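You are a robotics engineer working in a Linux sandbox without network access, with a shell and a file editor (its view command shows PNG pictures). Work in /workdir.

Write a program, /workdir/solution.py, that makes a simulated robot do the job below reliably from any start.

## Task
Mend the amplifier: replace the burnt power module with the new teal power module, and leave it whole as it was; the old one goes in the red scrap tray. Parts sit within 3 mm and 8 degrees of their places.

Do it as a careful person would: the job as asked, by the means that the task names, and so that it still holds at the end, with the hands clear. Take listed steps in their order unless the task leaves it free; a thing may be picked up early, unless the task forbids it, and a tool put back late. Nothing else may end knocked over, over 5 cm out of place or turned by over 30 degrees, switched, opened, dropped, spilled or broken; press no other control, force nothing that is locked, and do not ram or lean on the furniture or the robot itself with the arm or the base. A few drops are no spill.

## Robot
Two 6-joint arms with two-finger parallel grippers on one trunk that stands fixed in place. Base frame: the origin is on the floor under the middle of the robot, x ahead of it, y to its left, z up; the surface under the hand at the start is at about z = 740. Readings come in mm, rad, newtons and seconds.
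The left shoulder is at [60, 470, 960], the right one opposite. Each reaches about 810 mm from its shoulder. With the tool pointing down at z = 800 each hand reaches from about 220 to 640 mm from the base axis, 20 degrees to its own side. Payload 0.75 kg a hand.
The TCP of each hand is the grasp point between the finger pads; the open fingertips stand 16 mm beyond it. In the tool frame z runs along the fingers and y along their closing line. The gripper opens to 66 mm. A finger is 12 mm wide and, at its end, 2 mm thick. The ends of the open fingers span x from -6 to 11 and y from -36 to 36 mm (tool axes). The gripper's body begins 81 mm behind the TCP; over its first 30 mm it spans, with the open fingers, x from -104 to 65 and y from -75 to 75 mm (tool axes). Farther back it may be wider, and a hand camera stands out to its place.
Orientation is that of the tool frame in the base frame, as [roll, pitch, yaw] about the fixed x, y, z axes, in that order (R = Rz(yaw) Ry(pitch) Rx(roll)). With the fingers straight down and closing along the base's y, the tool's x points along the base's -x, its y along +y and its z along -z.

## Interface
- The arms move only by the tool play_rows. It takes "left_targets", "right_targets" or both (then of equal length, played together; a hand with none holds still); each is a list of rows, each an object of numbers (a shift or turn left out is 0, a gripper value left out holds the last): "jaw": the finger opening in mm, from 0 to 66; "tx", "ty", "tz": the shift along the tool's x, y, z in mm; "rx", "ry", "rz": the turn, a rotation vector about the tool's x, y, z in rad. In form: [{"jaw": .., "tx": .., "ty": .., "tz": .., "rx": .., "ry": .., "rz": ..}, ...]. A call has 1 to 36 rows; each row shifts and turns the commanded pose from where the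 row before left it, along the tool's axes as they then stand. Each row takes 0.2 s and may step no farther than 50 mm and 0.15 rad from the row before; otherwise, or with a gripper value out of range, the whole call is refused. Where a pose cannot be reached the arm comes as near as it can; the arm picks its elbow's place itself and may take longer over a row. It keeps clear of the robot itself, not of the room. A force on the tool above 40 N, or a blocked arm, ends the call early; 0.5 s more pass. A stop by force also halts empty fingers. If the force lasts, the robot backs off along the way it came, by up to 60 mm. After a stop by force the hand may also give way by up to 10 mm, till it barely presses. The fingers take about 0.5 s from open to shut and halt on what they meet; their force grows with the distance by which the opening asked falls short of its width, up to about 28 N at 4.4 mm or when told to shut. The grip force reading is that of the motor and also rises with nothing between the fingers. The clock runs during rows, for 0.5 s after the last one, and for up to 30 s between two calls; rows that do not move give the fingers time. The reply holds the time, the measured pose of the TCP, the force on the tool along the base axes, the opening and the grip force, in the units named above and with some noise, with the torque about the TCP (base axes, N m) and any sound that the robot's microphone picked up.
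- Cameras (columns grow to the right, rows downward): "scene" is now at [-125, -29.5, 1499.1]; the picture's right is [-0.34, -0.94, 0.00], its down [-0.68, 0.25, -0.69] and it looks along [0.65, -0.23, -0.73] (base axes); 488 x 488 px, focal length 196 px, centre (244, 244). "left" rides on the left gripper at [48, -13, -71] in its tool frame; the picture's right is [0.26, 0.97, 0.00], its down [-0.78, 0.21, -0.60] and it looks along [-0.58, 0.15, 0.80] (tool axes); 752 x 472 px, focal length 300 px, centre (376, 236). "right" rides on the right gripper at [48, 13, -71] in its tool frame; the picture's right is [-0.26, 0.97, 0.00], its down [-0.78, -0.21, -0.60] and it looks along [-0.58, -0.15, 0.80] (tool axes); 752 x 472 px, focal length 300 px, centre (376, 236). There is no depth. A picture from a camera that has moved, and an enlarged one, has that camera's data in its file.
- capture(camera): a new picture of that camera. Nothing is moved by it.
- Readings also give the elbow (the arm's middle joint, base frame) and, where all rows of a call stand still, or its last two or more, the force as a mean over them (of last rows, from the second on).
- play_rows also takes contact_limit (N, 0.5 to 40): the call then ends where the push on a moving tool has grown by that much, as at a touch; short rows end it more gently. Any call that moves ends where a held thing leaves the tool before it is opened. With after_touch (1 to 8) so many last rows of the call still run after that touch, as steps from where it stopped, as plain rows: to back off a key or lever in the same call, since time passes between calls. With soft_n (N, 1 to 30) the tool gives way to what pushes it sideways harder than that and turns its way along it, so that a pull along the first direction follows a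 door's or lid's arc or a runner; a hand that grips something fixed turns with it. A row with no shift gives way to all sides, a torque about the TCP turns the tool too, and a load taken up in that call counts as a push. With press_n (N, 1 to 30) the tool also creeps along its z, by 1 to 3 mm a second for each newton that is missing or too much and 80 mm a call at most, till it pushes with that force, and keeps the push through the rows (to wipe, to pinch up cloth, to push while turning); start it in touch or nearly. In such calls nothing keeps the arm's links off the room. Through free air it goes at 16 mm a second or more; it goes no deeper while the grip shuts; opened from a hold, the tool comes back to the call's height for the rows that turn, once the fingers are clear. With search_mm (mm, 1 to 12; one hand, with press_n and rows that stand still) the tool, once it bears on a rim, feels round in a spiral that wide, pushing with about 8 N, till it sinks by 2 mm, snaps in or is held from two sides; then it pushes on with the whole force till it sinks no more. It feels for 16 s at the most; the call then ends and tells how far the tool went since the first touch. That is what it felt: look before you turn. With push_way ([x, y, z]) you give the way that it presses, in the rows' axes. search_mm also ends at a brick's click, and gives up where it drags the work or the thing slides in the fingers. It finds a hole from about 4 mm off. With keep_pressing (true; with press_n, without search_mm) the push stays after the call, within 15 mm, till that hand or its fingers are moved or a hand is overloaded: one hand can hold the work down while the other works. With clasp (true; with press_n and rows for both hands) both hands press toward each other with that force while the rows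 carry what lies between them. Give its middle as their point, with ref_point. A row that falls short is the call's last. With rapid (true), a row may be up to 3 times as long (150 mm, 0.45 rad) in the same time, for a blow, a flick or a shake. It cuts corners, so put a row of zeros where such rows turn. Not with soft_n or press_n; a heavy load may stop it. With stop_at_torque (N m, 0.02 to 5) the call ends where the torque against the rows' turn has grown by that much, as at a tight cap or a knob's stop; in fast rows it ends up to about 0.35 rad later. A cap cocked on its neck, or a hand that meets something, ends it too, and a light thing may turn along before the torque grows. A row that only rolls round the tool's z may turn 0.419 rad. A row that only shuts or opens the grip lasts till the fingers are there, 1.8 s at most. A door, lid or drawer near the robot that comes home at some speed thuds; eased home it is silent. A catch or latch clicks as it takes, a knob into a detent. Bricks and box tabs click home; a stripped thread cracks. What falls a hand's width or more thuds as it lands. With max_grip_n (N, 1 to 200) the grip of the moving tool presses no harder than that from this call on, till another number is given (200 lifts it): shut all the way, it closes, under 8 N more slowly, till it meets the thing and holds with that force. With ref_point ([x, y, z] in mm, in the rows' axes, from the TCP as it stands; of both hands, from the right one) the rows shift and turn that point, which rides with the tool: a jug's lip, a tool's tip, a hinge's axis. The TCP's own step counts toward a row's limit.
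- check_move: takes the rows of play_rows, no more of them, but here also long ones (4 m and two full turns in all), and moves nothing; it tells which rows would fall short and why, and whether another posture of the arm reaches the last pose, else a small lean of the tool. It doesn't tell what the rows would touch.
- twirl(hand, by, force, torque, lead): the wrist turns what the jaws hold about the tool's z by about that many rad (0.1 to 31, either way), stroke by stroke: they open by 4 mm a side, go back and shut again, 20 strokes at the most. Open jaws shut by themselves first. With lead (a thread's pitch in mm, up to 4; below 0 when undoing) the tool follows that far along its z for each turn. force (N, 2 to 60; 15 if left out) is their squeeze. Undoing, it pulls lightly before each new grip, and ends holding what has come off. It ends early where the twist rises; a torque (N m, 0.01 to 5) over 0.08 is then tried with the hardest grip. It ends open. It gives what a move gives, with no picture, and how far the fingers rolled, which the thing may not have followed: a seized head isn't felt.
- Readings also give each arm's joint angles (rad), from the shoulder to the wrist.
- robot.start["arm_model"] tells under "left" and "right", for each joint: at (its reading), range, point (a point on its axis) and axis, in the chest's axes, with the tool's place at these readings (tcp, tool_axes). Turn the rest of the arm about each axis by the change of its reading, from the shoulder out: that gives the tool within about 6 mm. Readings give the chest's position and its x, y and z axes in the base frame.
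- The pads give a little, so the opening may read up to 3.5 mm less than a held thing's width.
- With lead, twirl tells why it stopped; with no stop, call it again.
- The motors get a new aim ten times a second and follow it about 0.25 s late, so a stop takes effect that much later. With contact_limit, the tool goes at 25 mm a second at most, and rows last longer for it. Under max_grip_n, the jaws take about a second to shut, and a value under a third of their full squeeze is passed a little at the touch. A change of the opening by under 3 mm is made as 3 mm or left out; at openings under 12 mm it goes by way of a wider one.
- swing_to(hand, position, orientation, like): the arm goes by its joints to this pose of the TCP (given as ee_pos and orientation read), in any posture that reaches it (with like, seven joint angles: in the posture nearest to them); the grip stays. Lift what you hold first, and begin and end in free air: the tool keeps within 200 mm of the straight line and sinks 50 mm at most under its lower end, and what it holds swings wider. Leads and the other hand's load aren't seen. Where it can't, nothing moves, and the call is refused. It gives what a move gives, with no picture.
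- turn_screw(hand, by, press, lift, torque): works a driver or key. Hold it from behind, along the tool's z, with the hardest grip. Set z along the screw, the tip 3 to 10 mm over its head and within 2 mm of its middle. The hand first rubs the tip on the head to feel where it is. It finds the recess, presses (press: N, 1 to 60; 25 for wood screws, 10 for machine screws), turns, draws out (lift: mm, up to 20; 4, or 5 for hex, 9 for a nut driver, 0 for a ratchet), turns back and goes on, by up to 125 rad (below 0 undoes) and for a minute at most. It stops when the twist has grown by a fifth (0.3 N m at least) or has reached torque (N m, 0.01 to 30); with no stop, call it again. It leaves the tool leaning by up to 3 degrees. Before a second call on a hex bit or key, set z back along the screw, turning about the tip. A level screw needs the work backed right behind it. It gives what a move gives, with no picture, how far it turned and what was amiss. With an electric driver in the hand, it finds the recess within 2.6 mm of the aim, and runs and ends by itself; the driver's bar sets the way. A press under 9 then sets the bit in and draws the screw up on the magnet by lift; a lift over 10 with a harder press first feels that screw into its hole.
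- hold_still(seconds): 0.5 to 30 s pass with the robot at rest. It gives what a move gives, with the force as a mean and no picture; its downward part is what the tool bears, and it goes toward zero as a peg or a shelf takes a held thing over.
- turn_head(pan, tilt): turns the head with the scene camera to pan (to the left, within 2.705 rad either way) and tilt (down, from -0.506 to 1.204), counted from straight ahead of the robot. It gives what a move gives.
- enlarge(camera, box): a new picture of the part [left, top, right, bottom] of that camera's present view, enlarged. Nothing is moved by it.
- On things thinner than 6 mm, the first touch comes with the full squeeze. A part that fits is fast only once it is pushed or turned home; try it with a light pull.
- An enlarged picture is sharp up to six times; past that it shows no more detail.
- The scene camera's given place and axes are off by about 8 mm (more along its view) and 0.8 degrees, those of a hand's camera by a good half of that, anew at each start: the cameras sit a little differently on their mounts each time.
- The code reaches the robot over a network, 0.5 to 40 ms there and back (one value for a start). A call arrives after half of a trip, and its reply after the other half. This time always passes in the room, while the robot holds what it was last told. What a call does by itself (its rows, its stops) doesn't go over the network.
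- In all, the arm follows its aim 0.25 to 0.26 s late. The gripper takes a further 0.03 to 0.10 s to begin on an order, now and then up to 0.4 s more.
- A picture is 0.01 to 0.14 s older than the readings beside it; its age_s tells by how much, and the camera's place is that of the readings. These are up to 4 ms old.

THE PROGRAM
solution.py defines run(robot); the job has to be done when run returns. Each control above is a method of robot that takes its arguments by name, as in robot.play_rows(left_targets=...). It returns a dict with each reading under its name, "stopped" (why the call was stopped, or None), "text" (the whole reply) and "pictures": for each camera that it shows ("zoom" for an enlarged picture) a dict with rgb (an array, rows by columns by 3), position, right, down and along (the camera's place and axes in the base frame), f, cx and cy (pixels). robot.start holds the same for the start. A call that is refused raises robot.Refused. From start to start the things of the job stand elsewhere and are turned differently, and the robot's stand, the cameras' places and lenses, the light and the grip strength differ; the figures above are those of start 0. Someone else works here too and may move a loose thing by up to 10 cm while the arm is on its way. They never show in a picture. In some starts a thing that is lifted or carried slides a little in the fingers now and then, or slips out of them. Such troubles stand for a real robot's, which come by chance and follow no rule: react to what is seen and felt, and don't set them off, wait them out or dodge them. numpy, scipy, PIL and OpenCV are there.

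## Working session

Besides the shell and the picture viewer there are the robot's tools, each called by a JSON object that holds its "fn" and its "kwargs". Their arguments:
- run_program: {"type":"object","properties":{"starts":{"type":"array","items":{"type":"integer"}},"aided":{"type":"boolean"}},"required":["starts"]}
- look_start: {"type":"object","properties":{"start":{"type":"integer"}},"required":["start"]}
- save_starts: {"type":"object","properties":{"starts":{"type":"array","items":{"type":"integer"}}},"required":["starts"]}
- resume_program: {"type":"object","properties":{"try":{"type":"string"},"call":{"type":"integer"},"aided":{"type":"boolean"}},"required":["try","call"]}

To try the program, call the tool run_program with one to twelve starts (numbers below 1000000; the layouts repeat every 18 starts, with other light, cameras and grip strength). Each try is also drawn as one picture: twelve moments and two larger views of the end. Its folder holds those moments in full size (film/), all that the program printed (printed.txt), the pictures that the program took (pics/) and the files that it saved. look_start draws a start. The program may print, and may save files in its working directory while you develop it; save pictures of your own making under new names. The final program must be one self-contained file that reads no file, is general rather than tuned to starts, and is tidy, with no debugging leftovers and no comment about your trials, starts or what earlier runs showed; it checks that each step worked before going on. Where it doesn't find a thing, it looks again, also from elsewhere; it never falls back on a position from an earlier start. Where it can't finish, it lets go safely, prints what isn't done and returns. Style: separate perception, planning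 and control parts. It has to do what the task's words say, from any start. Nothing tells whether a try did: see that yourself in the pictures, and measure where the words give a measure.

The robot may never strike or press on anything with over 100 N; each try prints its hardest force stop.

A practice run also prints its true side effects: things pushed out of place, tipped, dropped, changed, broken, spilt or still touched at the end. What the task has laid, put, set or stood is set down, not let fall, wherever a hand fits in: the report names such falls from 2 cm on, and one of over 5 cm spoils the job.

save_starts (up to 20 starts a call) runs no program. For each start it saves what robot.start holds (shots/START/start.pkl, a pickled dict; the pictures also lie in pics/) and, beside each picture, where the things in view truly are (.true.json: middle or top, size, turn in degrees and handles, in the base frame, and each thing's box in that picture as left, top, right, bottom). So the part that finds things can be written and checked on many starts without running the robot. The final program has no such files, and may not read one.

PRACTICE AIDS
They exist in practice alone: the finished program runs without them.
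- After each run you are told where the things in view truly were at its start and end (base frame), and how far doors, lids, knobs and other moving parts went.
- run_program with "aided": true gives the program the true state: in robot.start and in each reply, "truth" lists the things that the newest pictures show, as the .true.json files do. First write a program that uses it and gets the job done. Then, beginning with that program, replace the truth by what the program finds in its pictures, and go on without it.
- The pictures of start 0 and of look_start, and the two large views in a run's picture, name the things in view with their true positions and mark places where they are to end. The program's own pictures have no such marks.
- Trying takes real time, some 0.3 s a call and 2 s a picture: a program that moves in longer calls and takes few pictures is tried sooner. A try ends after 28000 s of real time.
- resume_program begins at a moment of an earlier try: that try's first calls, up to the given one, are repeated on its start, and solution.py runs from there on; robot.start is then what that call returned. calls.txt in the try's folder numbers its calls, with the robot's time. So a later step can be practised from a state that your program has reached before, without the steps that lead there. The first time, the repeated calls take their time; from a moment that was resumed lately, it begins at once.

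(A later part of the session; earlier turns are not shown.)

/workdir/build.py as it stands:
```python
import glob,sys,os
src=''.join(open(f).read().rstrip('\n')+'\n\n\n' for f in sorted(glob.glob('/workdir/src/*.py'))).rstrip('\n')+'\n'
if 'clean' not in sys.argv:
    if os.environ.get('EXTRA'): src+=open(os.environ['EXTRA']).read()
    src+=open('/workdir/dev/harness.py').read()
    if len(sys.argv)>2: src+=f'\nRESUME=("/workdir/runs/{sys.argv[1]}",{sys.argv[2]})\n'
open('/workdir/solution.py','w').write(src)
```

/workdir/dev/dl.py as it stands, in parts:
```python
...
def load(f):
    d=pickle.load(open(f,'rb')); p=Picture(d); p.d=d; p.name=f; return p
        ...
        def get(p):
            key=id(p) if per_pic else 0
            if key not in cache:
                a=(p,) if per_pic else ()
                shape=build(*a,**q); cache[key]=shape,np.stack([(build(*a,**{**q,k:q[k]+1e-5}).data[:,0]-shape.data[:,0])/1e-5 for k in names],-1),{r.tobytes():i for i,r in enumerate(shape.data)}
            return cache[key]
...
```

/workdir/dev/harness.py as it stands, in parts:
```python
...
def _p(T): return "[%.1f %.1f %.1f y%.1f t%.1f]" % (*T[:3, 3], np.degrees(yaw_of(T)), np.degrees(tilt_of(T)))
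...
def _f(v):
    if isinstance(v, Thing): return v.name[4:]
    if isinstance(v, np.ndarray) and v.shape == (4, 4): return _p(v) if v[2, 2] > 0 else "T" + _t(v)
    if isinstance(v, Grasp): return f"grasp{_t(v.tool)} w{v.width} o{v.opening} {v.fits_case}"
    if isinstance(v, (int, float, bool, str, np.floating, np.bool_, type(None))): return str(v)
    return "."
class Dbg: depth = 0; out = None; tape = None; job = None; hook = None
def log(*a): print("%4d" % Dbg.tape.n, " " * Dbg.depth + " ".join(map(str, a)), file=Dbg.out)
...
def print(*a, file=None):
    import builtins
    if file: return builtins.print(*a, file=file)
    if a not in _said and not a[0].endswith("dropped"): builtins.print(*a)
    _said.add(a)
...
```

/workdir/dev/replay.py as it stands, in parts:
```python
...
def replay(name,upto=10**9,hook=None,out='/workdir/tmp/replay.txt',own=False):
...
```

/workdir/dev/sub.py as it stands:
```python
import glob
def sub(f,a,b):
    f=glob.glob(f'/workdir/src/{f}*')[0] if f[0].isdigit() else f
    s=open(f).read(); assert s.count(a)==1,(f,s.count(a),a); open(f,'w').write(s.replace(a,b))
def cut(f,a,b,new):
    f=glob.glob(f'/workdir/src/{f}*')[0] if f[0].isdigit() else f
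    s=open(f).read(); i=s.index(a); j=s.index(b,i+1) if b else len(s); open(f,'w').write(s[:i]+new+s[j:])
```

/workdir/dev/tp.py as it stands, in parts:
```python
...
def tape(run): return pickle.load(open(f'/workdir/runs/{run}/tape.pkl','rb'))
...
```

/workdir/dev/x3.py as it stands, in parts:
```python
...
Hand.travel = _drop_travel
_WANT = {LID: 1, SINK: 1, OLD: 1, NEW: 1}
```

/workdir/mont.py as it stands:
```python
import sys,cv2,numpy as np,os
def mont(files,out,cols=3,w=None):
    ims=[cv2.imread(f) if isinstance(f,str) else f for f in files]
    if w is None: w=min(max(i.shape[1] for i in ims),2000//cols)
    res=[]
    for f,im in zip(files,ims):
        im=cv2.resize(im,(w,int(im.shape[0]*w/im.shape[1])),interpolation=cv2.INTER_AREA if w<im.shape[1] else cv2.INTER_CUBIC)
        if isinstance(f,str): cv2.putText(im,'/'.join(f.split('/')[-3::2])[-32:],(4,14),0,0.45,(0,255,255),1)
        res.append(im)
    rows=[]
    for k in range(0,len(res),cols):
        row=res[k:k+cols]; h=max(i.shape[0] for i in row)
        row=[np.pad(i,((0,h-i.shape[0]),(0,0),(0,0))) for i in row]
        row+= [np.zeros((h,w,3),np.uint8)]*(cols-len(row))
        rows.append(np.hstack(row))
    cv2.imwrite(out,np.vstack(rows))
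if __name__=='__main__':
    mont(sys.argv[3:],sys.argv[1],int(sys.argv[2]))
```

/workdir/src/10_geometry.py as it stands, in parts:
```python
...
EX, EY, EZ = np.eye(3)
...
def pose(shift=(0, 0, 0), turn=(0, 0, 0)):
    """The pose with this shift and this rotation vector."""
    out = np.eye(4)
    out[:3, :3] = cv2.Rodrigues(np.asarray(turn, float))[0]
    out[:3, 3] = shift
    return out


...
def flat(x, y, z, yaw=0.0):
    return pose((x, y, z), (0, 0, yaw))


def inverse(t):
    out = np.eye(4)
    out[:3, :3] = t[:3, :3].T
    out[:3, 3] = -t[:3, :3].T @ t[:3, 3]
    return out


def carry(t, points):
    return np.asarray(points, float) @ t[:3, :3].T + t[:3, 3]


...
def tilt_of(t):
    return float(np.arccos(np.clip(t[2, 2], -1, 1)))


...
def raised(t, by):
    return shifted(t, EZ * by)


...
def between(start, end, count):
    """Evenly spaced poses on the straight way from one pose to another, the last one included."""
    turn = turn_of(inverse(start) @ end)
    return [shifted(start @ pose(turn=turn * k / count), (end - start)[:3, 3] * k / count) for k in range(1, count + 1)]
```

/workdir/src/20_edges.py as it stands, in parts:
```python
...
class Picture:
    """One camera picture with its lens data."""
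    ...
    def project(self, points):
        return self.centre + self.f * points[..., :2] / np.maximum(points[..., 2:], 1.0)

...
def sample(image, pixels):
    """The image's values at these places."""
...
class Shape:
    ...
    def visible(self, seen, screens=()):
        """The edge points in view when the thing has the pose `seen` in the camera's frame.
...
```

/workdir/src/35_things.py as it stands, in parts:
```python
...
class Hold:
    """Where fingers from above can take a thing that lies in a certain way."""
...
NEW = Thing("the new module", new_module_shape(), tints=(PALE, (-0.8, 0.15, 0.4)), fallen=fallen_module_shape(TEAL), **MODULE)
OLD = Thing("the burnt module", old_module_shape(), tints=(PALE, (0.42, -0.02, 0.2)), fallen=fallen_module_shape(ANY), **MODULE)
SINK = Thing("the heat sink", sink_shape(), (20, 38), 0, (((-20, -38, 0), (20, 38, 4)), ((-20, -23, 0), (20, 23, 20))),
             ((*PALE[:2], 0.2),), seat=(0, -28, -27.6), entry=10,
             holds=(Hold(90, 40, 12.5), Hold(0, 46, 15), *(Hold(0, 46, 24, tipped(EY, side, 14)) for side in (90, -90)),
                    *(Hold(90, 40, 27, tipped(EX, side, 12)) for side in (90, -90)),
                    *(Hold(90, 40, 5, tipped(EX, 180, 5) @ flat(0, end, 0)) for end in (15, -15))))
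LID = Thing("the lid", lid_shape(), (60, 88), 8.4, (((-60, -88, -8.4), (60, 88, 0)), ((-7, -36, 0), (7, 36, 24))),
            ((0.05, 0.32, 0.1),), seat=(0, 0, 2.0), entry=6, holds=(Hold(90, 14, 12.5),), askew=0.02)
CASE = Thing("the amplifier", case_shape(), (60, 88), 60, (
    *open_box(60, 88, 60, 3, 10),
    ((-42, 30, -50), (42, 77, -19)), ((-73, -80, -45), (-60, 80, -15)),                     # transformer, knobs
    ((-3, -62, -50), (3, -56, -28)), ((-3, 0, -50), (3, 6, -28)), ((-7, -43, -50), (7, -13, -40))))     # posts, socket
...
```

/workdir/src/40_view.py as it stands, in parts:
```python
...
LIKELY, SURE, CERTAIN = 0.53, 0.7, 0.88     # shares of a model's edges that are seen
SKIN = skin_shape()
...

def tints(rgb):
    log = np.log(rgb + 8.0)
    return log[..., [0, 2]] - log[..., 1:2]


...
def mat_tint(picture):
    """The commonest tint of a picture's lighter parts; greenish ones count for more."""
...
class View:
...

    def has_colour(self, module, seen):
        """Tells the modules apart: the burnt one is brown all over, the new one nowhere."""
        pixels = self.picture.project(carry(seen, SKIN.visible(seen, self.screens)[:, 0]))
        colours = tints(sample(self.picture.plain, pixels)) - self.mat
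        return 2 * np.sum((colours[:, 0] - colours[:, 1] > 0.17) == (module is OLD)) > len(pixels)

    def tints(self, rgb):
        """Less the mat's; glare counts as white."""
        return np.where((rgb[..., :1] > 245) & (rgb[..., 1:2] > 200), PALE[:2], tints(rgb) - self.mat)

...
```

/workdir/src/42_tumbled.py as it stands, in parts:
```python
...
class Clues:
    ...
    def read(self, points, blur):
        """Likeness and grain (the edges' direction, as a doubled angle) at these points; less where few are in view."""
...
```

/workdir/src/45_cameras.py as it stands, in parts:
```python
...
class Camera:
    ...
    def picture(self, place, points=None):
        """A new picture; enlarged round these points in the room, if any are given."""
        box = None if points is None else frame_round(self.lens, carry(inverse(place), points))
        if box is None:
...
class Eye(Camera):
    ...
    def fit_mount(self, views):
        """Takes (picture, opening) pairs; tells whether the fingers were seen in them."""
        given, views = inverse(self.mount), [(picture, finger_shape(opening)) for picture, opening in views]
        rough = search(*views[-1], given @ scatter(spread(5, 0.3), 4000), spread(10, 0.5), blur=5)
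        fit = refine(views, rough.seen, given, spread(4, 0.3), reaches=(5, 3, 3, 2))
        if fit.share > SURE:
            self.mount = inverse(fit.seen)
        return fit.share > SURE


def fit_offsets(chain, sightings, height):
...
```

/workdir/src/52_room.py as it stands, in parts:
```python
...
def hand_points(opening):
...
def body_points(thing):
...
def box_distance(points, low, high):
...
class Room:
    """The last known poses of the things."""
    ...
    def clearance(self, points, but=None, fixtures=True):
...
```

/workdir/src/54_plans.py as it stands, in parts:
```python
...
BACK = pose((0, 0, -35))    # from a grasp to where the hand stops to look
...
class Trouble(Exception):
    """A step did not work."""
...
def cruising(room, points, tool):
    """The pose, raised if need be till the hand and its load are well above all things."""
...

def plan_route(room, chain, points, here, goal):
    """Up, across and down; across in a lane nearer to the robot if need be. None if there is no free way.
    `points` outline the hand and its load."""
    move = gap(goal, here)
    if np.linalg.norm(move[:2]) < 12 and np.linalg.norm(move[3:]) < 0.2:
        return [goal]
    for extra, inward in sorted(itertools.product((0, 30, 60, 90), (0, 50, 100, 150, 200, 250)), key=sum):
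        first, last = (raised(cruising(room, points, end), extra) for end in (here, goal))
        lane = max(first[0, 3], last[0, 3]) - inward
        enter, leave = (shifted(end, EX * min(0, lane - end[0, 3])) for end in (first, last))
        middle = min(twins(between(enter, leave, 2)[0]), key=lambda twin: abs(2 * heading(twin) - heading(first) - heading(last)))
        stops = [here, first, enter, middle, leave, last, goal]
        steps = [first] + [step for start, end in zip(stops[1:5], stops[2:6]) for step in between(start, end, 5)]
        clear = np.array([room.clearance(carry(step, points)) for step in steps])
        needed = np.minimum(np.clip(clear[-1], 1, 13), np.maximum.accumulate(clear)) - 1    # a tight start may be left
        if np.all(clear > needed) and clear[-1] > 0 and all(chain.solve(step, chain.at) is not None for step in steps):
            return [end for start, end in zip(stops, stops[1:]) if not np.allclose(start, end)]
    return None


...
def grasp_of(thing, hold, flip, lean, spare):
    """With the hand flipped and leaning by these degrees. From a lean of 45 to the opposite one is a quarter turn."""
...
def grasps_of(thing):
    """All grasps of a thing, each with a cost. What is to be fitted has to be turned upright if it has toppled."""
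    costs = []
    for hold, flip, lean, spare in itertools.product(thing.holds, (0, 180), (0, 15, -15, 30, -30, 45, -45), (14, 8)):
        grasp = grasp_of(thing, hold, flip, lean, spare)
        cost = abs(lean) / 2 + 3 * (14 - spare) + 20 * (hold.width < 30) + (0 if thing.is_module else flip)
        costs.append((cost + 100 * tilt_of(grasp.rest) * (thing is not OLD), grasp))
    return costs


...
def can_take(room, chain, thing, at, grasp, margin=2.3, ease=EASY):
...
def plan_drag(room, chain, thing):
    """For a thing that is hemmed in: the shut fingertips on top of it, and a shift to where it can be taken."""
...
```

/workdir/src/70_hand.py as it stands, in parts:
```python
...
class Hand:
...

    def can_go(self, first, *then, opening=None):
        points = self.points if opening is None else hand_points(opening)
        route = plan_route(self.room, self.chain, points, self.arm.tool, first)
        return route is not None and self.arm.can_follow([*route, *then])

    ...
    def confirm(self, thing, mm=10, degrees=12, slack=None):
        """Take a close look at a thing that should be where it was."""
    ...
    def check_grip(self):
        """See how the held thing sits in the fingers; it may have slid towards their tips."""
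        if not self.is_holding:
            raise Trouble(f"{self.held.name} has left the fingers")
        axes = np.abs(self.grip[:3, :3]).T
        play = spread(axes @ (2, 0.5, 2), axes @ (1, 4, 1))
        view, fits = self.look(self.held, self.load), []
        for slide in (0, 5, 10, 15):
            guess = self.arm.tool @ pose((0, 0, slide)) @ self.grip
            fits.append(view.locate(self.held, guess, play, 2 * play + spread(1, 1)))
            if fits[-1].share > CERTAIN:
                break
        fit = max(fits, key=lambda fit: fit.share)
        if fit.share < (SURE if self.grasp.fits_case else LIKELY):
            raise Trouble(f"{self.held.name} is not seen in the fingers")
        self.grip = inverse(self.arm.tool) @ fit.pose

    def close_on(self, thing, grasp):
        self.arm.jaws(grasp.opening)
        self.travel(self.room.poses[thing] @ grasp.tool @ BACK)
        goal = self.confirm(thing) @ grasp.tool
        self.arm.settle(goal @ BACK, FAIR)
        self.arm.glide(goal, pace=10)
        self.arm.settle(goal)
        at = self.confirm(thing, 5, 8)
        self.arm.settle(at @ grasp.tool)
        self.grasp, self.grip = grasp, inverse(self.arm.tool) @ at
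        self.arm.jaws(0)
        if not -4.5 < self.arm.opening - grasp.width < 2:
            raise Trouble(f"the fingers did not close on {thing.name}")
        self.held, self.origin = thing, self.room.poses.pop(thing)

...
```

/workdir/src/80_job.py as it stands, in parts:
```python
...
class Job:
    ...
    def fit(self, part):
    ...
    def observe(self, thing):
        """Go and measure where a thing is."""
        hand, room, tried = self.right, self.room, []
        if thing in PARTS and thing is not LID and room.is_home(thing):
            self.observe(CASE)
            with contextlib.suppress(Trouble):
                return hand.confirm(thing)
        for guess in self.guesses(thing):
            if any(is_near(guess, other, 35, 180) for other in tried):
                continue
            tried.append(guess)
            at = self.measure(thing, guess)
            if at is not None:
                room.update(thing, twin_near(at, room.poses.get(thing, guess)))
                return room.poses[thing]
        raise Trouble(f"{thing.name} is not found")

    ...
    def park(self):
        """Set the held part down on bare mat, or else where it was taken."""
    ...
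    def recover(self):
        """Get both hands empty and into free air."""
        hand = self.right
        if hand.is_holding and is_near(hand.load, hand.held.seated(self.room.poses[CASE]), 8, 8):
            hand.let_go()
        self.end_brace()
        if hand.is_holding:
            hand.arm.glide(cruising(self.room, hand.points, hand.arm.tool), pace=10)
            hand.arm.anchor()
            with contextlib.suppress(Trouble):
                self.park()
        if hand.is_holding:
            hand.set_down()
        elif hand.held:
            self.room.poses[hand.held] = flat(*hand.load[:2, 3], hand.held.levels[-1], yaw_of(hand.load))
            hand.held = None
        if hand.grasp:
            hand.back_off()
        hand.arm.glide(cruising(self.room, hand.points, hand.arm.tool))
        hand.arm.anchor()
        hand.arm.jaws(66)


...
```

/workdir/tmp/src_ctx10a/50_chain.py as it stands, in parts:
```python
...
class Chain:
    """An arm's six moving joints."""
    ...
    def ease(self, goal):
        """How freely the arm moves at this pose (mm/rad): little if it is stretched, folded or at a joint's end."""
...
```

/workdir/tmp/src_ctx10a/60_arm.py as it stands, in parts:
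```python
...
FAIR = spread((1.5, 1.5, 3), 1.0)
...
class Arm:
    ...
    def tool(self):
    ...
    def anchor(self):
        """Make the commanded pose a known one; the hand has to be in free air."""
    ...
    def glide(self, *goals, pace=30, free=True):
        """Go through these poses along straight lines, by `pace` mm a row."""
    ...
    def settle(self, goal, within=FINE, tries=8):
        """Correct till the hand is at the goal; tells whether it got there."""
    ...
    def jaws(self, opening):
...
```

```bash
cd /workdir && cat > tmp/ed.py <<'E'
from sub import *
sub('70','''        if fit.share < (SURE if self.grasp.fits_case else LIKELY):
            raise Trouble(f"{self.held.name} is not seen in the fingers")
        self.grip = inverse(self.arm.tool) @ fit.pose
''','''        if fit.share > SURE:
            self.grip = inverse(self.arm.tool) @ fit.pose
        elif self.grasp.fits_case:
            raise Trouble(f"{self.held.name} is not seen in the fingers")
''')
sub('70','''        goal = self.confirm(thing) @ grasp.tool
        self.arm.settle(goal @ BACK, FAIR)
        self.arm.glide(goal, pace=10)
        self.arm.settle(goal)
        at = self.confirm(thing, 5, 8)
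        self.arm.settle(at @ grasp.tool)
''','''        at = self.confirm(thing)
        self.arm.settle(at @ grasp.tool @ BACK, FAIR)
        self.arm.glide(at @ grasp.tool, pace=10)
        self.arm.settle(at @ grasp.tool)
        if grasp.fits_case:
            at = self.confirm(thing, 5, 8)
            self.arm.settle(at @ grasp.tool)
''')
sub('80','''            hand.arm.glide(cruising(self.room, hand.points, hand.arm.tool), pace=10)
            hand.arm.anchor()
            with contextlib.suppress(Trouble):
                self.park()
''','''            with contextlib.suppress(Trouble):
                hand.rise()
                self.park()
''')
sub('80','''        hand.arm.glide(cruising(self.room, hand.points, hand.arm.tool))
        hand.arm.anchor()
        hand.arm.jaws(66)
''','''        hand.rise()
        hand.arm.jaws(66)
''')
sub('70','''    def can_go(self''','''    def rise(self):
        """Go straight up into free air."""
        self.arm.glide(above_all(self.room, self.chain, self.points, self.arm.tool), pace=15)
        self.arm.anchor()

    def can_go(self''')
sub('54','''def plan_route(''','''def above_all(room, chain, points, tool):
    """The cruising pose, or as near to it as the arm gets with ease."""
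    top = cruising(room, points, tool)
    return next((step for step in between(tool, top, 10)[::-1] if chain.ease(step) > 8), tool)


def plan_route(''')
E
PYTHONPATH=$PYTHONPATH:dev:. python3 tmp/ed.py; cat > dev/t92.py <<'E'
import sys; from replay import replay
import numpy as np, cv2, itertools
m=replay('054_start223',134,own=True)
job=m.Dbg.job; room=job.room; chain=job.right.chain; S=m.SINK
for k,v in room.poses.items(): print(k.name,m._p(v))
at=room.poses[S]; case=room.poses[m.CASE]
for c,g in m.grasps_of(S):
    if m.tilt_of(at@g.tool@m.DOWN)<0.9 and g.opening-g.width==14:
        pts=m.hand_points(g.opening)
        print(round(c),m._f(g),round(np.degrees(m.tilt_of(g.rest))),[('%.1f'%room.clearance(m.carry(e,pts),S),'%.1f'%chain.ease(e),'%.1f'%chain.ease(m.raised(m.cruising(room,pts,e),15))) for e in (at@g.tool,at@g.tool@m.BACK)])
E
PYTHONPATH=$PYTHONPATH:dev:. python3 dev/t92.py | tr -d "'"; grep -c "cannot follow" runs/054_start223/log.txt; grep -n "def between" -A8 src/10_geometry.py
```

```text
replay: stop
the amplifier [402.3 -24.8 800.0 y0.4 t0.0]
the burnt module [402.5 -52.8 772.6 y0.4 t0.0]
the scrap tray [470.8 -298.2 766.0 y-0.1 t0.0]
the new module [343.4 -171.7 760.3 y13.0 t0.0]
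the carrier [285.2 -202.6 752.0 y-11.1 t0.0]
the lid [329.4 -480.5 748.3 y-0.0 t0.0]
the heat sink [459.3 -470.2 760.9 y77.9 t179.7]
180 grasp[-18.3 0.0 9.6 y0.0 t135.0] w46 o60 False 90 [(-5.5, 0.0, 0.0), (10.9, 0.0, 0.0)]
360 grasp[-14.4 0.0 5.7 y180.0 t135.0] w46 o60 False 90 [(-2.6, 0.0, 0.0), (3.8, 0.0, 0.0)]
180 grasp[14.4 0.0 5.7 y0.0 t135.0] w46 o60 False 90 [(-2.5, 0.0, 0.0), (22.3, 0.0, 0.0)]
360 grasp[18.3 -0.0 9.6 y180.0 t135.0] w46 o60 False 90 [(-4.6, 40.5, 46.0), (20.2, 0.0, 0.0)]
180 grasp[0.0 19.4 3.7 y90.0 t135.0] w40 o54 False 90 [(-31.6, 51.4, 56.6), (-56.2, 53.5, 56.9)]
316 grasp[0.0 23.3 7.6 y-90.0 t135.0] w40 o54 False 65 [(-35.6, 51.4, 56.6), (-60.2, 53.4, 56.8)]
136 grasp[-0.0 -23.3 7.6 y90.0 t135.0] w40 o54 False 65 [(-3.7, 51.4, 56.7), (7.3, 53.4, 56.9)]
360 grasp[-0.0 -19.4 3.7 y-90.0 t135.0] w40 o54 False 90 [(-1.1, 51.5, 56.6), (11.9, 53.5, 56.9)]
314 grasp[0.0 -17.8 -4.0 y0.0 t180.0] w40 o54 False 180 [(8.1, 41.1, 51.4), (43.1, 45.1, 51.4)]
322 grasp[0.0 -20.0 -3.0 y90.0 t165.0] w40 o54 False 180 [(7.0, 43.0, 52.2), (40.7, 47.0, 52.5)]
322 grasp[0.0 -15.4 -4.4 y90.0 t165.0] w40 o54 False 180 [(7.0, 41.4, 51.1), (40.8, 45.5, 51.4)]
329 grasp[0.0 -21.9 -1.4 y90.0 t150.0] w40 o54 False 180 [(6.4, 47.2, 54.0), (36.7, 50.5, 54.5)]
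329 grasp[-0.0 -12.9 -4.2 y90.0 t150.0] w40 o54 False 180 [(6.4, 45.1, 52.7), (22.0, 48.8, 53.5)]
136 grasp[0.0 -23.3 0.6 y90.0 t135.0] w40 o54 False 65 [(-0.7, 51.8, 56.7), (7.6, 53.8, 56.9)]
180 grasp[-0.0 -10.6 -3.3 y90.0 t135.0] w40 o54 False 90 [(-1.6, 50.4, 55.7), (-26.2, 53.0, 56.5)]
494 grasp[-0.0 -12.2 -4.0 y0.0 t180.0] w40 o54 False 180 [(8.1, 41.1, 51.4), (43.1, 45.1, 51.3)]
502 grasp[-0.0 -10.0 -3.0 y-90.0 t165.0] w40 o54 False 180 [(7.0, 41.5, 51.1), (40.8, 45.6, 51.5)]
502 grasp[-0.0 -14.6 -4.4 y-90.0 t165.0] w40 o54 False 180 [(7.0, 42.8, 52.2), (40.7, 46.9, 52.5)]
509 grasp[-0.0 -8.1 -1.4 y-90.0 t150.0] w40 o54 False 180 [(6.4, 45.2, 52.7), (10.6, 48.9, 53.5)]
509 grasp[0.0 -17.1 -4.2 y-90.0 t150.0] w40 o54 False 180 [(6.4, 47.1, 54.0), (36.6, 50.5, 54.6)]
360 grasp[-0.0 -6.7 0.6 y-90.0 t135.0] w40 o54 False 90 [(-5.5, 50.4, 55.8), (-30.2, 53.0, 56.5)]
360 grasp[0.0 -19.4 -3.3 y-90.0 t135.0] w40 o54 False 90 [(2.5, 51.9, 56.6), (18.9, 53.9, 56.9)]
314 grasp[0.0 12.2 -4.0 y0.0 t180.0] w40 o54 False 180 [(8.3, 41.1, 51.3), (43.3, 45.1, 51.3)]
322 grasp[0.0 10.0 -3.0 y90.0 t165.0] w40 o54 False 180 [(7.1, 41.5, 51.1), (40.9, 45.6, 51.4)]
322 grasp[0.0 14.6 -4.4 y90.0 t165.0] w40 o54 False 180 [(7.1, 42.8, 52.2), (40.9, 46.9, 52.5)]
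329 grasp[0.0 8.1 -1.4 y90.0 t150.0] w40 o54 False 180 [(6.5, 45.2, 52.7), (36.8, 48.9, 53.5)]
329 grasp[-0.0 17.1 -4.2 y90.0 t150.0] w40 o54 False 180 [(6.5, 47.1, 54.0), (-8.0, 50.5, 54.5)]
180 grasp[0.0 6.7 0.6 y90.0 t135.0] w40 o54 False 90 [(-1.4, 50.5, 55.8), (7.7, 53.0, 56.6)]
180 grasp[-0.0 19.4 -3.3 y90.0 t135.0] w40 o54 False 90 [(-31.6, 51.8, 56.6), (-56.2, 53.9, 56.9)]
494 grasp[-0.0 17.8 -4.0 y0.0 t180.0] w40 o54 False 180 [(8.3, 41.1, 51.4), (43.3, 45.1, 51.4)]
502 grasp[-0.0 20.0 -3.0 y-90.0 t165.0] w40 o54 False 180 [(7.1, 43.0, 52.3), (12.1, 47.0, 52.6)]
502 grasp[-0.0 15.4 -4.4 y-90.0 t165.0] w40 o54 False 180 [(7.1, 41.4, 51.0), (40.8, 45.5, 51.4)]
509 grasp[-0.0 21.9 -1.4 y-90.0 t150.0] w40 o54 False 180 [(-2.0, 47.2, 54.0), (-19.4, 50.5, 54.5)]
509 grasp[0.0 12.9 -4.2 y-90.0 t150.0] w40 o54 False 180 [(6.5, 45.1, 52.7), (36.7, 48.8, 53.5)]
316 grasp[-0.0 23.3 0.6 y-90.0 t135.0] w40 o54 False 65 [(-35.5, 51.8, 56.6), (-60.2, 53.7, 56.8)]
360 grasp[0.0 10.6 -3.3 y-90.0 t135.0] w40 o54 False 90 [(6.5, 50.5, 55.7), (21.2, 53.1, 56.5)]
5
105:def between(start, end, count):
106-    """Evenly spaced poses on the straight way from one pose to another, the last one included."""
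107-    turn = turn_of(inverse(start) @ end)
108-    return [shifted(start @ pose(turn=turn * k / count), (end - start)[:3, 3] * k / count) for k in range(1, count + 1)]
109-
110-
```

```bash
cd /workdir && cat > tmp/ed.py <<'E'
from sub import *
sub('54',"+ (0 if thing.is_module else flip)","+ flip * (grasp.fits_case and not thing.is_module)")
E
PYTHONPATH=$PYTHONPATH:dev:. python3 tmp/ed.py; for r in 215 224; do n=$(grep "DROP the new" runs/054_start$r/log.txt | awk '{print $1}'); grep -h "drag\|spot new\|spot ampl\|!!\|DROP" runs/054_start$r/log.txt | awk -v n=$n '$1>=n' | grep -v "CANNOT\|None" | sed -E 's/ +/ /g' | cut -c1-110 | head -12; echo; done; ls runs/054_start224/pics | tail -3
```

```text
 337 DROP the new module [411.6 -63.2 868.8 y149.6 t0.1]
 337 !! seat Trouble('dropped')
 345 spot amplifier [435.7 -20.7 800.3 y-3.9 t0.1] (0.97, 319) 1 true(441 -35 770 y-5 t0)
 351 spot new module [408.7 -9.5 764.2 y19.4 t4.4] (0.94, 115) 2 true(420 -22 760 y16 t180)
 351 !! choose_grasp Trouble('the fingers cannot get at the new module')
 351 !! pick Trouble('the new module is hemmed in')
 357 spot amplifier [435.8 -20.7 800.5 y-3.9 t0.1] (0.97, 317) 1 true(441 -35 770 y-5 t0)
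 360 spot new module [407.9 -9.0 766.3 y18.0 t1.3] (0.81, 126) 2 true(420 -22 760 y16 t180)
 360 !! choose_grasp Trouble('the fingers cannot get at the new module')
 360 !! pick Trouble('the new module is hemmed in')
 366 spot amplifier [436.0 -20.7 800.4 y-3.9 t0.0] (0.98, 323) 1 true(441 -35 770 y-5 t0)
 369 spot new module [408.0 -9.1 766.2 y-161.5 t2.3] (0.9, 125) 1 true(420 -22 760 y16 t180)

 318 DROP the new module [393.6 -63.6 871.4 y0.8 t0.3]
 318 !! seat Trouble('dropped')
 326 spot amplifier [396.7 -21.8 800.3 y1.4 t0.1] (1.0, 284) 1 true(399 -30 770 y0 t0)
 335 spot new module [369.0 -36.8 762.0 y-35.0 t0.3] (0.82, 39) 4 true(379 -46 760 y-36 t29)
 335 spot new module AGREED [366.6 -36.6 770.8 y144.6 t29.0] [('[366.7 -36.9 770.3 y-34.8 t26.9]', 1.15)]
 335 !! choose_grasp Trouble('the fingers cannot get at the new module')
 335 drag T[378.1 -44.8 794.3 y90.0 t0.0]
 357 spot amplifier [396.5 -21.6 800.1 y1.4 t0.1] (1.0, 284) 1 true(399 -30 770 y0 t0)
 366 spot new module [372.4 -41.5 776.9 y-32.6 t4.3] (0.72, 141) 2 true(376 -45 761 y-34 t24)
 366 spot new module AGREED [371.1 -40.7 770.5 y-32.5 t23.8] [('[371.3 -40.5 770.7 y-33.0 t25.6]', 1.17)]
 366 !! choose_grasp Trouble('the fingers cannot get at the new module')
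 366 !! pick Trouble('the new module is hemmed in')

526_right.png
529_right.json
529_right.png
```

```bash
cd /workdir && python3 - <<'E'
import cv2,numpy as np,glob
ims=[]
for r in (215,224):
    fs=sorted(glob.glob(f'runs/054_start{r}/pics/*_right.png'))
    for f in fs[-2:]: ims.append(cv2.resize(cv2.imread(f)[:400,100:700],None,fx=.85,fy=.85))
cv2.imwrite('tmp/v.png',np.vstack([np.hstack(ims[:2]),np.hstack(ims[2:])]))
E
```

```text
(no output)
```

View /workdir/tmp/v.png

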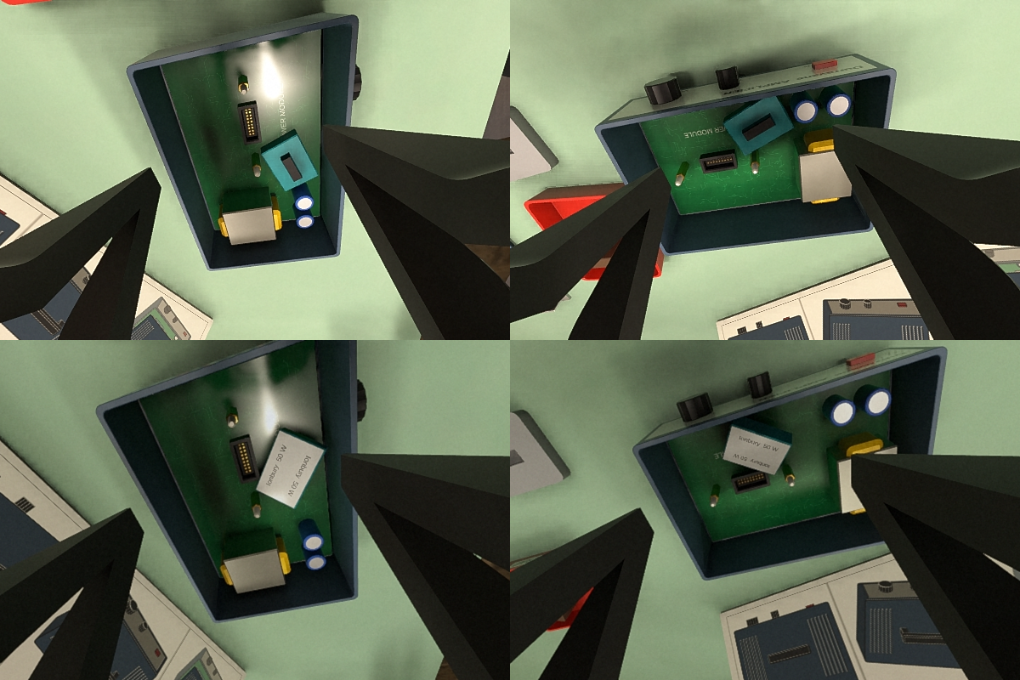

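```bash
cd /workdir && cat > dev/t94.py <<'E'
from dl import *
d=pickle.load(open('runs/054_start224/tape.pkl','rb'))[0][2]
chain=Chain(d['arm_model']['right'],np.round(d['chest position']))
def variants(thing,ups=(0,3.5),slides=(0,10,-10)):
    for hold,up,slide in itertools.product(thing.holds,ups,slides):
        lie=pose(slide*np.array([np.cos(np.radians(hold.yaw)),np.sin(np.radians(hold.yaw)),0]))@hold.lie
        if min(box_distance(carry(inverse(lie),np.array([EZ*(hold.height+up)])),*b) for b in thing.boxes)<-1.5:
            for f,l,s in itertools.product((0,180),(0,15,-15,30,-30),(14,8)):
                yield (up,slide),grasp_of(thing,Hold(hold.yaw,hold.width,hold.height+up,lie),f,l,s)
V=list(variants(NEW)); print(len(V))
rng=np.random.default_rng(0); room=Room(); room.poses[CASE]=flat(400,-25,800); res=collections.Counter()
n=0
while n<60:
    face=[(0,0,0),(180,0,0),(0,90,0),(90,0,0)][rng.choice(4,p=[.3,.3,.3,.1])]
    lean=rng.normal(size=3)*(.3,.3,0)*(rng.random()<.4)
    at=flat(400+rng.uniform(-45,45),-25+rng.uniform(-70,25),0,rng.uniform(0,6.3))@pose(turn=lean)@pose(turn=np.radians(face))
    at=raised(at,750.2-carry(at,NEW.corners)[:,2].min())
    if room.clearance(carry(at,body_points(NEW)),NEW)<0: continue
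    n+=1; room.poses[NEW]=at
    a=any(can_take(room,chain,NEW,at,g,.5,12) for _,g in grasps_of(NEW))
    b={k for k,g in V if can_take(room,chain,NEW,at,g,.5,12)} if not a else set()
    c=False
    if not a and not b:
        try: plan_drag(room,chain,NEW); c=True
        except Trouble: pass
    res[face,'plain' if a else 'variant' if b else 'drag' if c else 'none']+=1
    for k in b: res[k]+=1
for k in sorted(res,key=str): print(k,res[k])
E
time PYTHONPATH=$PYTHONPATH:dev:. python3 dev/t94.py | tr '\n' ';'
```

```text
720;((0, 0, 0), 'drag') 5;((0, 0, 0), 'plain') 3;((0, 0, 0), 'variant') 2;((0, 90, 0), 'drag') 9;((0, 90, 0), 'plain') 12;((0, 90, 0), 'variant') 3;((180, 0, 0), 'drag') 2;((180, 0, 0), 'plain') 11;((90, 0, 0), 'drag') 5;((90, 0, 0), 'plain') 6;((90, 0, 0), 'variant') 2;(0, -10) 3;(0, 10) 4;(3.5, -10) 3;(3.5, 0) 2;(3.5, 10) 1;
real	0m18.570s
user	0m18.627s
sys	0m0.080s
```

```bash
cd /workdir && cat > dev/t95.py <<'E'
import sys; from replay import replay
import numpy as np, itertools, re, io, contextlib
src=open('dev/t94.py').read(); var=src[src.index('def variants'):src.index('V=list')]
for run,call,name in (('054_start224',335,'NEW'),('054_start224',366,'NEW'),('054_start215',351,'NEW'),('050_start183',None,'OLD')):
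    if call is None: call=int(next(l for l in open(f'runs/{run}/log.txt') if 'hemmed' in l).split()[0])
    with contextlib.redirect_stdout(io.StringIO()): m=replay(run,call,own=True)
    g=m.__dict__; exec(var,g); T=g[name]; job=m.Dbg.job; room=job.room; chain=job.right.chain; at=room.poses[T]
    if '215' in run: at=m.flat(415,-8,757,np.radians(17))@m.pose(turn=(0,np.pi,0)); at=m.raised(at,750.2-m.carry(at,T.corners)[:,2].min())
    print(run,m._p(m.inverse(room.poses[m.CASE])@at),'plain',any(m.can_take(room,chain,T,at,gr,.5,12) for _,gr in m.grasps_of(T)),
      sorted({(k,gr.width) for k,gr in g['variants'](T,(0,3.5),(0,10,-10,16,-16)) if m.can_take(room,chain,T,at,gr,.5,12)}))
E
time PYTHONPATH=$PYTHONPATH:dev:. python3 dev/t95.py 2>&1 | tail
```

```text
Still running in the background as job /tmp/bash_jobs.1000/41ab8d141318 (pid 17191).
```

```bash
sleep 120; cat /tmp/bash_jobs.1000/41ab8d141318/stdout /tmp/bash_jobs.1000/41ab8d141318/stderr; tail -2 /workdir/tmp/replay.txt | cut -c1-150; uptime; nproc
```

```text
054_start224 [-30.5 -14.1 -29.5 y-36.9 t29.0] plain False []
054_start224 [-25.9 -18.5 -29.7 y-33.9 t23.8] plain False []
054_start215 [-21.6 11.3 -50.4 y0.0 t180.0] plain False []
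050_start183 [29.5 -8.4 -36.0 y-2.5 t89.2] plain False []

real	9m49.194s
user	13m37.431s
sys	0m6.838s
 202   end_brace
 203 cpu 823.490275355
 19:38:14 up 13:26,  0 users,  load average: 0.29, 1.05, 1.27
2
```

```bash
cd /workdir && cat > tmp/ed.py <<'E'
from sub import *
cut('40','    def has_colour(','    def tints(','''    def has_colour(self, module, seen):
        """The burnt module is brown all over, the new one nowhere; and its label is not teal like the rest of it."""
        points = SKIN.visible(seen, self.screens)[:, 0]
        red, blue = (tints(sample(self.picture.plain, self.picture.project(carry(seen, points)))) - self.mat).T
        label = red[points[:, 2] == 0]
        return 2 * np.sum((red - blue > 0.17) == (module is OLD)) > len(points) and np.sum(label < -0.35) <= 0.7 * len(label)

''')
sub('dev/x3.py','_WANT = {LID: 1, SINK: 1, OLD: 1, NEW: 1}','_WANT = {LID: 1, SINK: 3}')
E
PYTHONPATH=$PYTHONPATH:dev:. python3 tmp/ed.py; EXTRA=dev/x3.py python3 build.py; cat > dev/t96.py <<'E'
from dl import *
# label tints of the new module where it was seen upright, and in the mistaken view
import re
for run in sys.argv[1:]:
    T=pickle.load(open(f'runs/{run}/tape.pkl','rb')); out=[]
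    for n,kw,q in T:
        for k,v in q.get('pictures',{}).items():
            t=next((t for t in q.get('truth',[]) if t['name']=='teal power module' and 'centre' in t),None)
            if kw.get('camera')!='right' or not t or t['tilt']>5 or t['centre'][2]>753: continue
            p=Picture({**v,'rgb':cv2.imdecode(v['png'],1)})
            if p.f>310: continue
            b=t.get('box')
            if not b or b[2]-b[0]<50: continue
            c=p.plain[int((b[1]*.6+b[3]*.4)):int((b[1]*.5+b[3]*.5)),int(b[0]*.55+b[2]*.45):int(b[0]*.45+b[2]*.55)].reshape(-1,3)
            if len(c): out.append(round(float(np.median(tints(c)[:,0])-mat_tint(p)[0]),2))
    print(run,out[:6],end=' ')
E
PYTHONPATH=$PYTHONPATH:dev:. python3 dev/t96.py 053_start2{05,06,07,08,09,10,11,12}
```

```text
053_start205 [] 053_start206 [] 053_start207 [] 053_start208 [] 053_start209 [] 053_start210 [] 053_start211 [] 053_start212 [] 
```

{"fn": "run_program", "kwargs": {"starts": [223,225,226,227,228,229,230,231,232,233], "aided": true}}

```text
start 223: the program ran to its end; ended at 1051 s after 610 calls; force stops 0; side effects: none; picture: runs/055_start223/film.png
truly, at the start (base frame, mm): teal power module middle [340.0, -178.0, 750.0], turned 98.0 degrees; amplifier lid middle [405.0, -30.0, 810.0], turned -90.0 degrees; red scrap tray top [475.0, -300.0, 744.0], turned -90.0 degrees; module carrier middle [290.0, -208.0, 746.0], turned -101.0 degrees; red scrap tray middle [475.0, -300.0, 753.0], turned -90.0 degrees; amplifier middle [399.0, -30.0, 770.0], turned -90.0 degrees; leaflet middle [646.0, -5.0, 873.0], turned -87.0 degrees
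truly, at the end (base frame, mm): 
Not done: take off the heat sink; put the burnt module in the scrap tray; fit the new module; refit the heat sink; refit the lid

start 225: the program ran to its end; ended at 735 s after 582 calls; force stops 0; side effects: none; picture: runs/055_start225/film.png
truly, at the start (base frame, mm): teal power module middle [314.0, -347.0, 750.0], turned 61.0 degrees; amplifier lid middle [355.0, -30.0, 810.0], turned -90.0 degrees; red scrap tray top [425.0, -300.0, 744.0], turned -90.0 degrees; amplifier middle [349.0, -30.0, 770.0], turned -90.0 degrees; leaflet middle [611.0, 26.0, 873.0], turned -106.0 degrees; red scrap tray middle [425.0, -300.0, 753.0], turned -90.0 degrees; module carrier middle [285.0, -245.0, 746.0], turned -90.0 degrees
truly, at the end (base frame, mm): teal power module middle [357.0, -58.0, 762.0], turned 91.0 degrees; heat sink middle [357.0, -58.0, 782.0], turned 91.0 degrees; amplifier lid middle [356.0, -30.0, 810.0], turned -89.0 degrees; burnt power module middle [426.0, -297.0, 754.0], turned 89.0 degrees; red scrap tray top [425.0, -304.0, 744.0], turned -90.0 degrees; red scrap tray middle [425.0, -304.0, 753.0], turned -90.0 degrees; module carrier middle [285.0, -244.0, 746.0], turned -89.0 degrees; amplifier middle [350.0, -30.0, 770.0], turned -89.0 degrees
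fit the new module: the new module is no longer seen where it was
The amplifier is mended.

start 226: the program ran to its end; ended at 782 s after 579 calls; force stops 0; side effects: none; picture: runs/055_start226/film.png
truly, at the start (base frame, mm): teal power module middle [529.0, -176.0, 750.0], turned -93.0 degrees; amplifier lid middle [455.0, -30.0, 810.0], turned -90.0 degrees; red scrap tray top [525.0, -300.0, 744.0], turned -90.0 degrees; red scrap tray middle [525.0, -300.0, 753.0], turned -90.0 degrees; module carrier middle [385.0, -245.0, 746.0], turned -90.0 degrees; amplifier middle [449.0, -30.0, 770.0], turned -90.0 degrees
truly, at the end (base frame, mm): heat sink middle [456.0, -57.0, 782.0], turned -89.0 degrees; amplifier lid middle [456.0, -29.0, 810.0], turned -89.0 degrees; burnt power module middle [527.0, -295.0, 754.0], turned 90.0 degrees; red scrap tray top [526.0, -299.0, 744.0], turned -90.0 degrees; module carrier middle [385.0, -245.0, 746.0], turned -90.0 degrees; red scrap tray middle [526.0, -299.0, 753.0], turned -90.0 degrees; amplifier middle [450.0, -29.0, 770.0], turned -89.0 degrees
fit the new module: the new module is no longer seen where it was
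refit the heat sink: the heat sink is hemmed in
refit the heat sink: the fingers cannot get at the heat sink
The amplifier is mended.

start 227: the program ran to its end; ended at 602 s after 495 calls; force stops 0; side effects: none; picture: runs/055_start227/film.png
truly, at the start (base frame, mm): teal power module middle [281.0, -169.0, 750.0], turned 140.0 degrees; amplifier lid middle [355.0, -30.0, 810.0], turned -90.0 degrees; red scrap tray top [425.0, -300.0, 744.0], turned -90.0 degrees; amplifier middle [349.0, -30.0, 770.0], turned -90.0 degrees; module carrier middle [285.0, -245.0, 746.0], turned -90.0 degrees; red scrap tray middle [425.0, -300.0, 753.0], turned -90.0 degrees; leaflet middle [674.0, -9.0, 873.0], turned -93.0 degrees
truly, at the end (base frame, mm): teal power module middle [357.0, -57.0, 762.0], turned 91.0 degrees; heat sink middle [357.0, -57.0, 782.0], turned -89.0 degrees; amplifier lid middle [356.0, -29.0, 810.0], turned -89.0 degrees; burnt power module middle [411.0, -295.0, 754.0], turned 90.0 degrees; red scrap tray top [425.0, -300.0, 744.0], turned -90.0 degrees; red scrap tray middle [425.0, -300.0, 753.0], turned -90.0 degrees; module carrier middle [285.0, -245.0, 746.0], turned -90.0 degrees; amplifier middle [350.0, -29.0, 770.0], turned -89.0 degrees
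refit the lid: the lid is no longer seen where it was
The amplifier is mended.

start 228: the program ran to its end; ended at 520 s after 443 calls; force stops 0; side effects: none; picture: runs/055_start228/film.png
truly, at the start (base frame, mm): teal power module middle [289.0, -129.0, 750.0], turned 25.0 degrees; amplifier lid middle [405.0, -30.0, 810.0], turned -90.0 degrees; red scrap tray top [475.0, -300.0, 744.0], turned -90.0 degrees; amplifier middle [399.0, -30.0, 770.0], turned -90.0 degrees; red scrap tray middle [475.0, -300.0, 753.0], turned -90.0 degrees; module carrier middle [335.0, -245.0, 746.0], turned -90.0 degrees; leaflet middle [651.0, -81.0, 873.0], turned -93.0 degrees
truly, at the end (base frame, mm): heat sink middle [407.0, -57.0, 782.0], turned -89.0 degrees; amplifier lid middle [407.0, -29.0, 810.0], turned -89.0 degrees; burnt power module middle [479.0, -295.0, 754.0], turned 90.0 degrees; red scrap tray top [476.0, -300.0, 744.0], turned -90.0 degrees; module carrier middle [335.0, -245.0, 746.0], turned -90.0 degrees; red scrap tray middle [476.0, -300.0, 753.0], turned -90.0 degrees; amplifier middle [401.0, -29.0, 770.0], turned -89.0 degrees
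The amplifier is mended.

start 229: the program ran to its end; ended at 512 s after 424 calls; force stops 0; side effects: none; picture: runs/055_start229/film.png
truly, at the start (base frame, mm): teal power module middle [397.0, -172.0, 752.0], turned 54.0 degrees; amplifier lid middle [455.0, -30.0, 810.0], turned -90.0 degrees; red scrap tray top [525.0, -300.0, 744.0], turned -90.0 degrees; amplifier middle [449.0, -30.0, 770.0], turned -90.0 degrees; module carrier middle [362.0, -219.0, 746.0], turned -88.0 degrees; red scrap tray middle [525.0, -300.0, 753.0], turned -90.0 degrees
truly, at the end (base frame, mm): teal power module middle [456.0, -58.0, 762.0], turned 91.0 degrees; heat sink middle [456.0, -58.0, 782.0], turned -89.0 degrees; amplifier lid middle [455.0, -30.0, 810.0], turned -90.0 degrees; burnt power module middle [527.0, -295.0, 754.0], turned 90.0 degrees; red scrap tray top [526.0, -299.0, 744.0], turned -90.0 degrees; module carrier middle [353.0, -219.0, 746.0], turned -93.0 degrees; red scrap tray middle [526.0, -299.0, 753.0], turned -90.0 degrees; amplifier middle [449.0, -30.0, 770.0], turned -89.0 degrees
refit the lid: the lid is no longer seen where it was
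The amplifier is mended.

start 230: the program ran to its end; ended at 470 s after 406 calls; force stops 0; side effects: none; picture: runs/055_start230/film.png
truly, at the start (base frame, mm): teal power module middle [296.0, -160.0, 750.0], turned -111.0 degrees; amplifier lid middle [405.0, -30.0, 810.0], turned -90.0 degrees; red scrap tray top [475.0, -300.0, 744.0], turned -90.0 degrees; amplifier middle [399.0, -30.0, 770.0], turned -90.0 degrees; red scrap tray middle [475.0, -300.0, 753.0], turned -90.0 degrees; module carrier middle [335.0, -245.0, 746.0], turned -90.0 degrees; leaflet middle [647.0, 88.0, 873.0], turned -77.0 degrees
truly, at the end (base frame, mm): teal power module middle [406.0, -58.0, 762.0], turned -90.0 degrees; heat sink middle [406.0, -58.0, 782.0], turned -89.0 degrees; amplifier lid middle [406.0, -30.0, 810.0], turned -89.0 degrees; burnt power module middle [478.0, -296.0, 754.0], turned 89.0 degrees; red scrap tray top [475.0, -300.0, 744.0], turned -90.0 degrees; module carrier middle [335.0, -245.0, 746.0], turned -90.0 degrees; red scrap tray middle [475.0, -300.0, 753.0], turned -90.0 degrees; amplifier middle [400.0, -30.0, 770.0], turned -89.0 degrees
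refit the lid: the lid is no longer seen where it was
The amplifier is mended.

start 231: the program ran to its end; ended at 503 s after 441 calls; force stops 0; side effects: none; picture: runs/055_start231/film.png
truly, at the start (base frame, mm): teal power module middle [414.0, -169.0, 750.0], turned 96.0 degrees; amplifier lid middle [455.0, -30.0, 810.0], turned -90.0 degrees; red scrap tray top [525.0, -300.0, 744.0], turned -90.0 degrees; red scrap tray middle [525.0, -300.0, 753.0], turned -90.0 degrees; module carrier middle [385.0, -245.0, 746.0], turned -90.0 degrees; amplifier middle [449.0, -30.0, 770.0], turned -90.0 degrees
truly, at the end (base frame, mm): heat sink middle [457.0, -59.0, 782.0], turned -89.0 degrees; amplifier lid middle [457.0, -31.0, 810.0], turned -89.0 degrees; burnt power module middle [529.0, -296.0, 754.0], turned 90.0 degrees; red scrap tray top [525.0, -300.0, 744.0], turned -90.0 degrees; module carrier middle [385.0, -246.0, 746.0], turned -90.0 degrees; red scrap tray middle [525.0, -300.0, 753.0], turned -90.0 degrees; amplifier middle [451.0, -31.0, 770.0], turned -89.0 degrees
fit the new module: the new module is no longer seen where it was
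The amplifier is mended.

start 232: the program ran to its end; ended at 502 s after 436 calls; force stops 0; side effects: none; picture: runs/055_start232/film.png
truly, at the start (base frame, mm): teal power module middle [456.0, -140.0, 750.0], turned -131.0 degrees; amplifier lid middle [355.0, -30.0, 810.0], turned -90.0 degrees; red scrap tray top [425.0, -300.0, 744.0], turned -90.0 degrees; amplifier middle [349.0, -30.0, 770.0], turned -90.0 degrees; module carrier middle [285.0, -245.0, 746.0], turned -90.0 degrees; red scrap tray middle [425.0, -300.0, 753.0], turned -90.0 degrees; leaflet middle [665.0, -119.0, 873.0], turned -102.0 degrees
truly, at the end (base frame, mm): teal power module middle [358.0, -55.0, 762.0], turned -88.0 degrees; heat sink middle [358.0, -55.0, 782.0], turned -89.0 degrees; amplifier lid middle [358.0, -27.0, 810.0], turned -89.0 degrees; burnt power module middle [429.0, -297.0, 754.0], turned 90.0 degrees; red scrap tray top [425.0, -300.0, 744.0], turned -90.0 degrees; red scrap tray middle [425.0, -300.0, 753.0], turned -90.0 degrees; module carrier middle [283.0, -245.0, 746.0], turned -89.0 degrees; amplifier middle [352.0, -27.0, 770.0], turned -89.0 degrees
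The amplifier is mended.

start 233: the program ran to its end; ended at 647 s after 542 calls; force stops 0; side effects: none; picture: runs/055_start233/film.png
truly, at the start (base frame, mm): teal power module middle [328.0, -133.0, 750.0], turned 131.0 degrees; amplifier lid middle [455.0, -30.0, 810.0], turned -90.0 degrees; red scrap tray top [494.0, -211.0, 744.0], turned 170.0 degrees; module carrier middle [385.0, -245.0, 746.0], turned -90.0 degrees; red scrap tray middle [494.0, -211.0, 753.0], turned 170.0 degrees; amplifier middle [449.0, -30.0, 770.0], turned -90.0 degrees
truly, at the end (base frame, mm): teal power module middle [456.0, -59.0, 762.0], turned 91.0 degrees; heat sink middle [456.0, -58.0, 782.0], turned -89.0 degrees; amplifier lid middle [456.0, -30.0, 810.0], turned -89.0 degrees; burnt power module middle [503.0, -210.0, 754.0], turned -19.0 degrees; red scrap tray top [494.0, -211.0, 744.0], turned 170.0 degrees; module carrier middle [385.0, -245.0, 746.0], turned -90.0 degrees; red scrap tray middle [494.0, -211.0, 753.0], turned 170.0 degrees; amplifier middle [450.0, -31.0, 770.0], turned -89.0 degrees
The amplifier is mended.
```

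```bash
cd /workdir && grep "DROP\|grasp\[\|lower_onto\|AGREED\|!!" runs/055_start223/log.txt | grep -v close_on | sed -E 's/ +/ /g; s/\[\(.*//' | cut -c1-90 | sed -n 3,24p; grep "spot heat" runs/055_start223/log.txt | grep true | tail -2 | sed -E 's/ +/ /g'
```

```text
 59 grasp[0.0 2.8 21.5 y90.0 t0.0] w40 o54 True
 80 DROP the heat sink [416.4 -148.3 850.8 y0.6 t0.5]
 80 !! park Trouble('dropped')
 94 spot heat sink AGREED T[420.2 -189.7 760.6 y-175.2 t1.1] 
 95 grasp[0.0 -19.4 -3.3 y-90.0 t135.0] w40 o54 False
 111 lower_onto T[460.0 -464.0 778.0 y-0.0 t90.0]
 129 spot heat sink AGREED T[461.2 -518.6 761.4 y-179.4 t0.9] 
 130 grasp[-0.0 -6.7 0.6 y-90.0 t135.0] w40 o54 False
 146 lower_onto [474.0 -510.0 778.0 y90.0 t90.0]
 163 spot heat sink AGREED T[528.3 -509.3 760.5 y-89.8 t1.8] 
 164 grasp[-0.0 -12.2 -4.0 y0.0 t180.0] w40 o54 False
 185 lower_onto T[460.0 -470.0 760.0 y-0.0 t0.0]
 203 grasp[-0.0 -10.6 -3.3 y90.0 t135.0] w40 o54 False
 220 lower_onto [460.0 -464.0 778.0 y-0.0 t90.0]
 237 spot heat sink AGREED T[462.8 -517.7 761.5 y-179.0 t0.6] 
 238 grasp[0.0 6.7 0.6 y90.0 t135.0] w40 o54 False
 258 lower_onto T[474.0 -530.0 778.0 y90.0 t90.0]
 275 spot heat sink AGREED T[527.5 -530.3 761.8 y-89.8 t1.1] 
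 276 grasp[0.0 -17.8 -4.0 y0.0 t180.0] w40 o54 False
 293 lower_onto T[460.0 -470.0 760.0 y180.0 t0.0]
 311 grasp[0.0 -19.4 -3.3 y-90.0 t135.0] w40 o54 False
 329 lower_onto T[460.0 -464.0 778.0 y-0.0 t90.0]
 585 spot heat sink None (0.54, 279) 11 true(526 -532 750 y-90 t180)
 589 spot heat sink T[529.0 -527.5 760.6 y-89.8 t0.4] (0.87, 317) 1 true(526 -532 750 y-90 t180)
```

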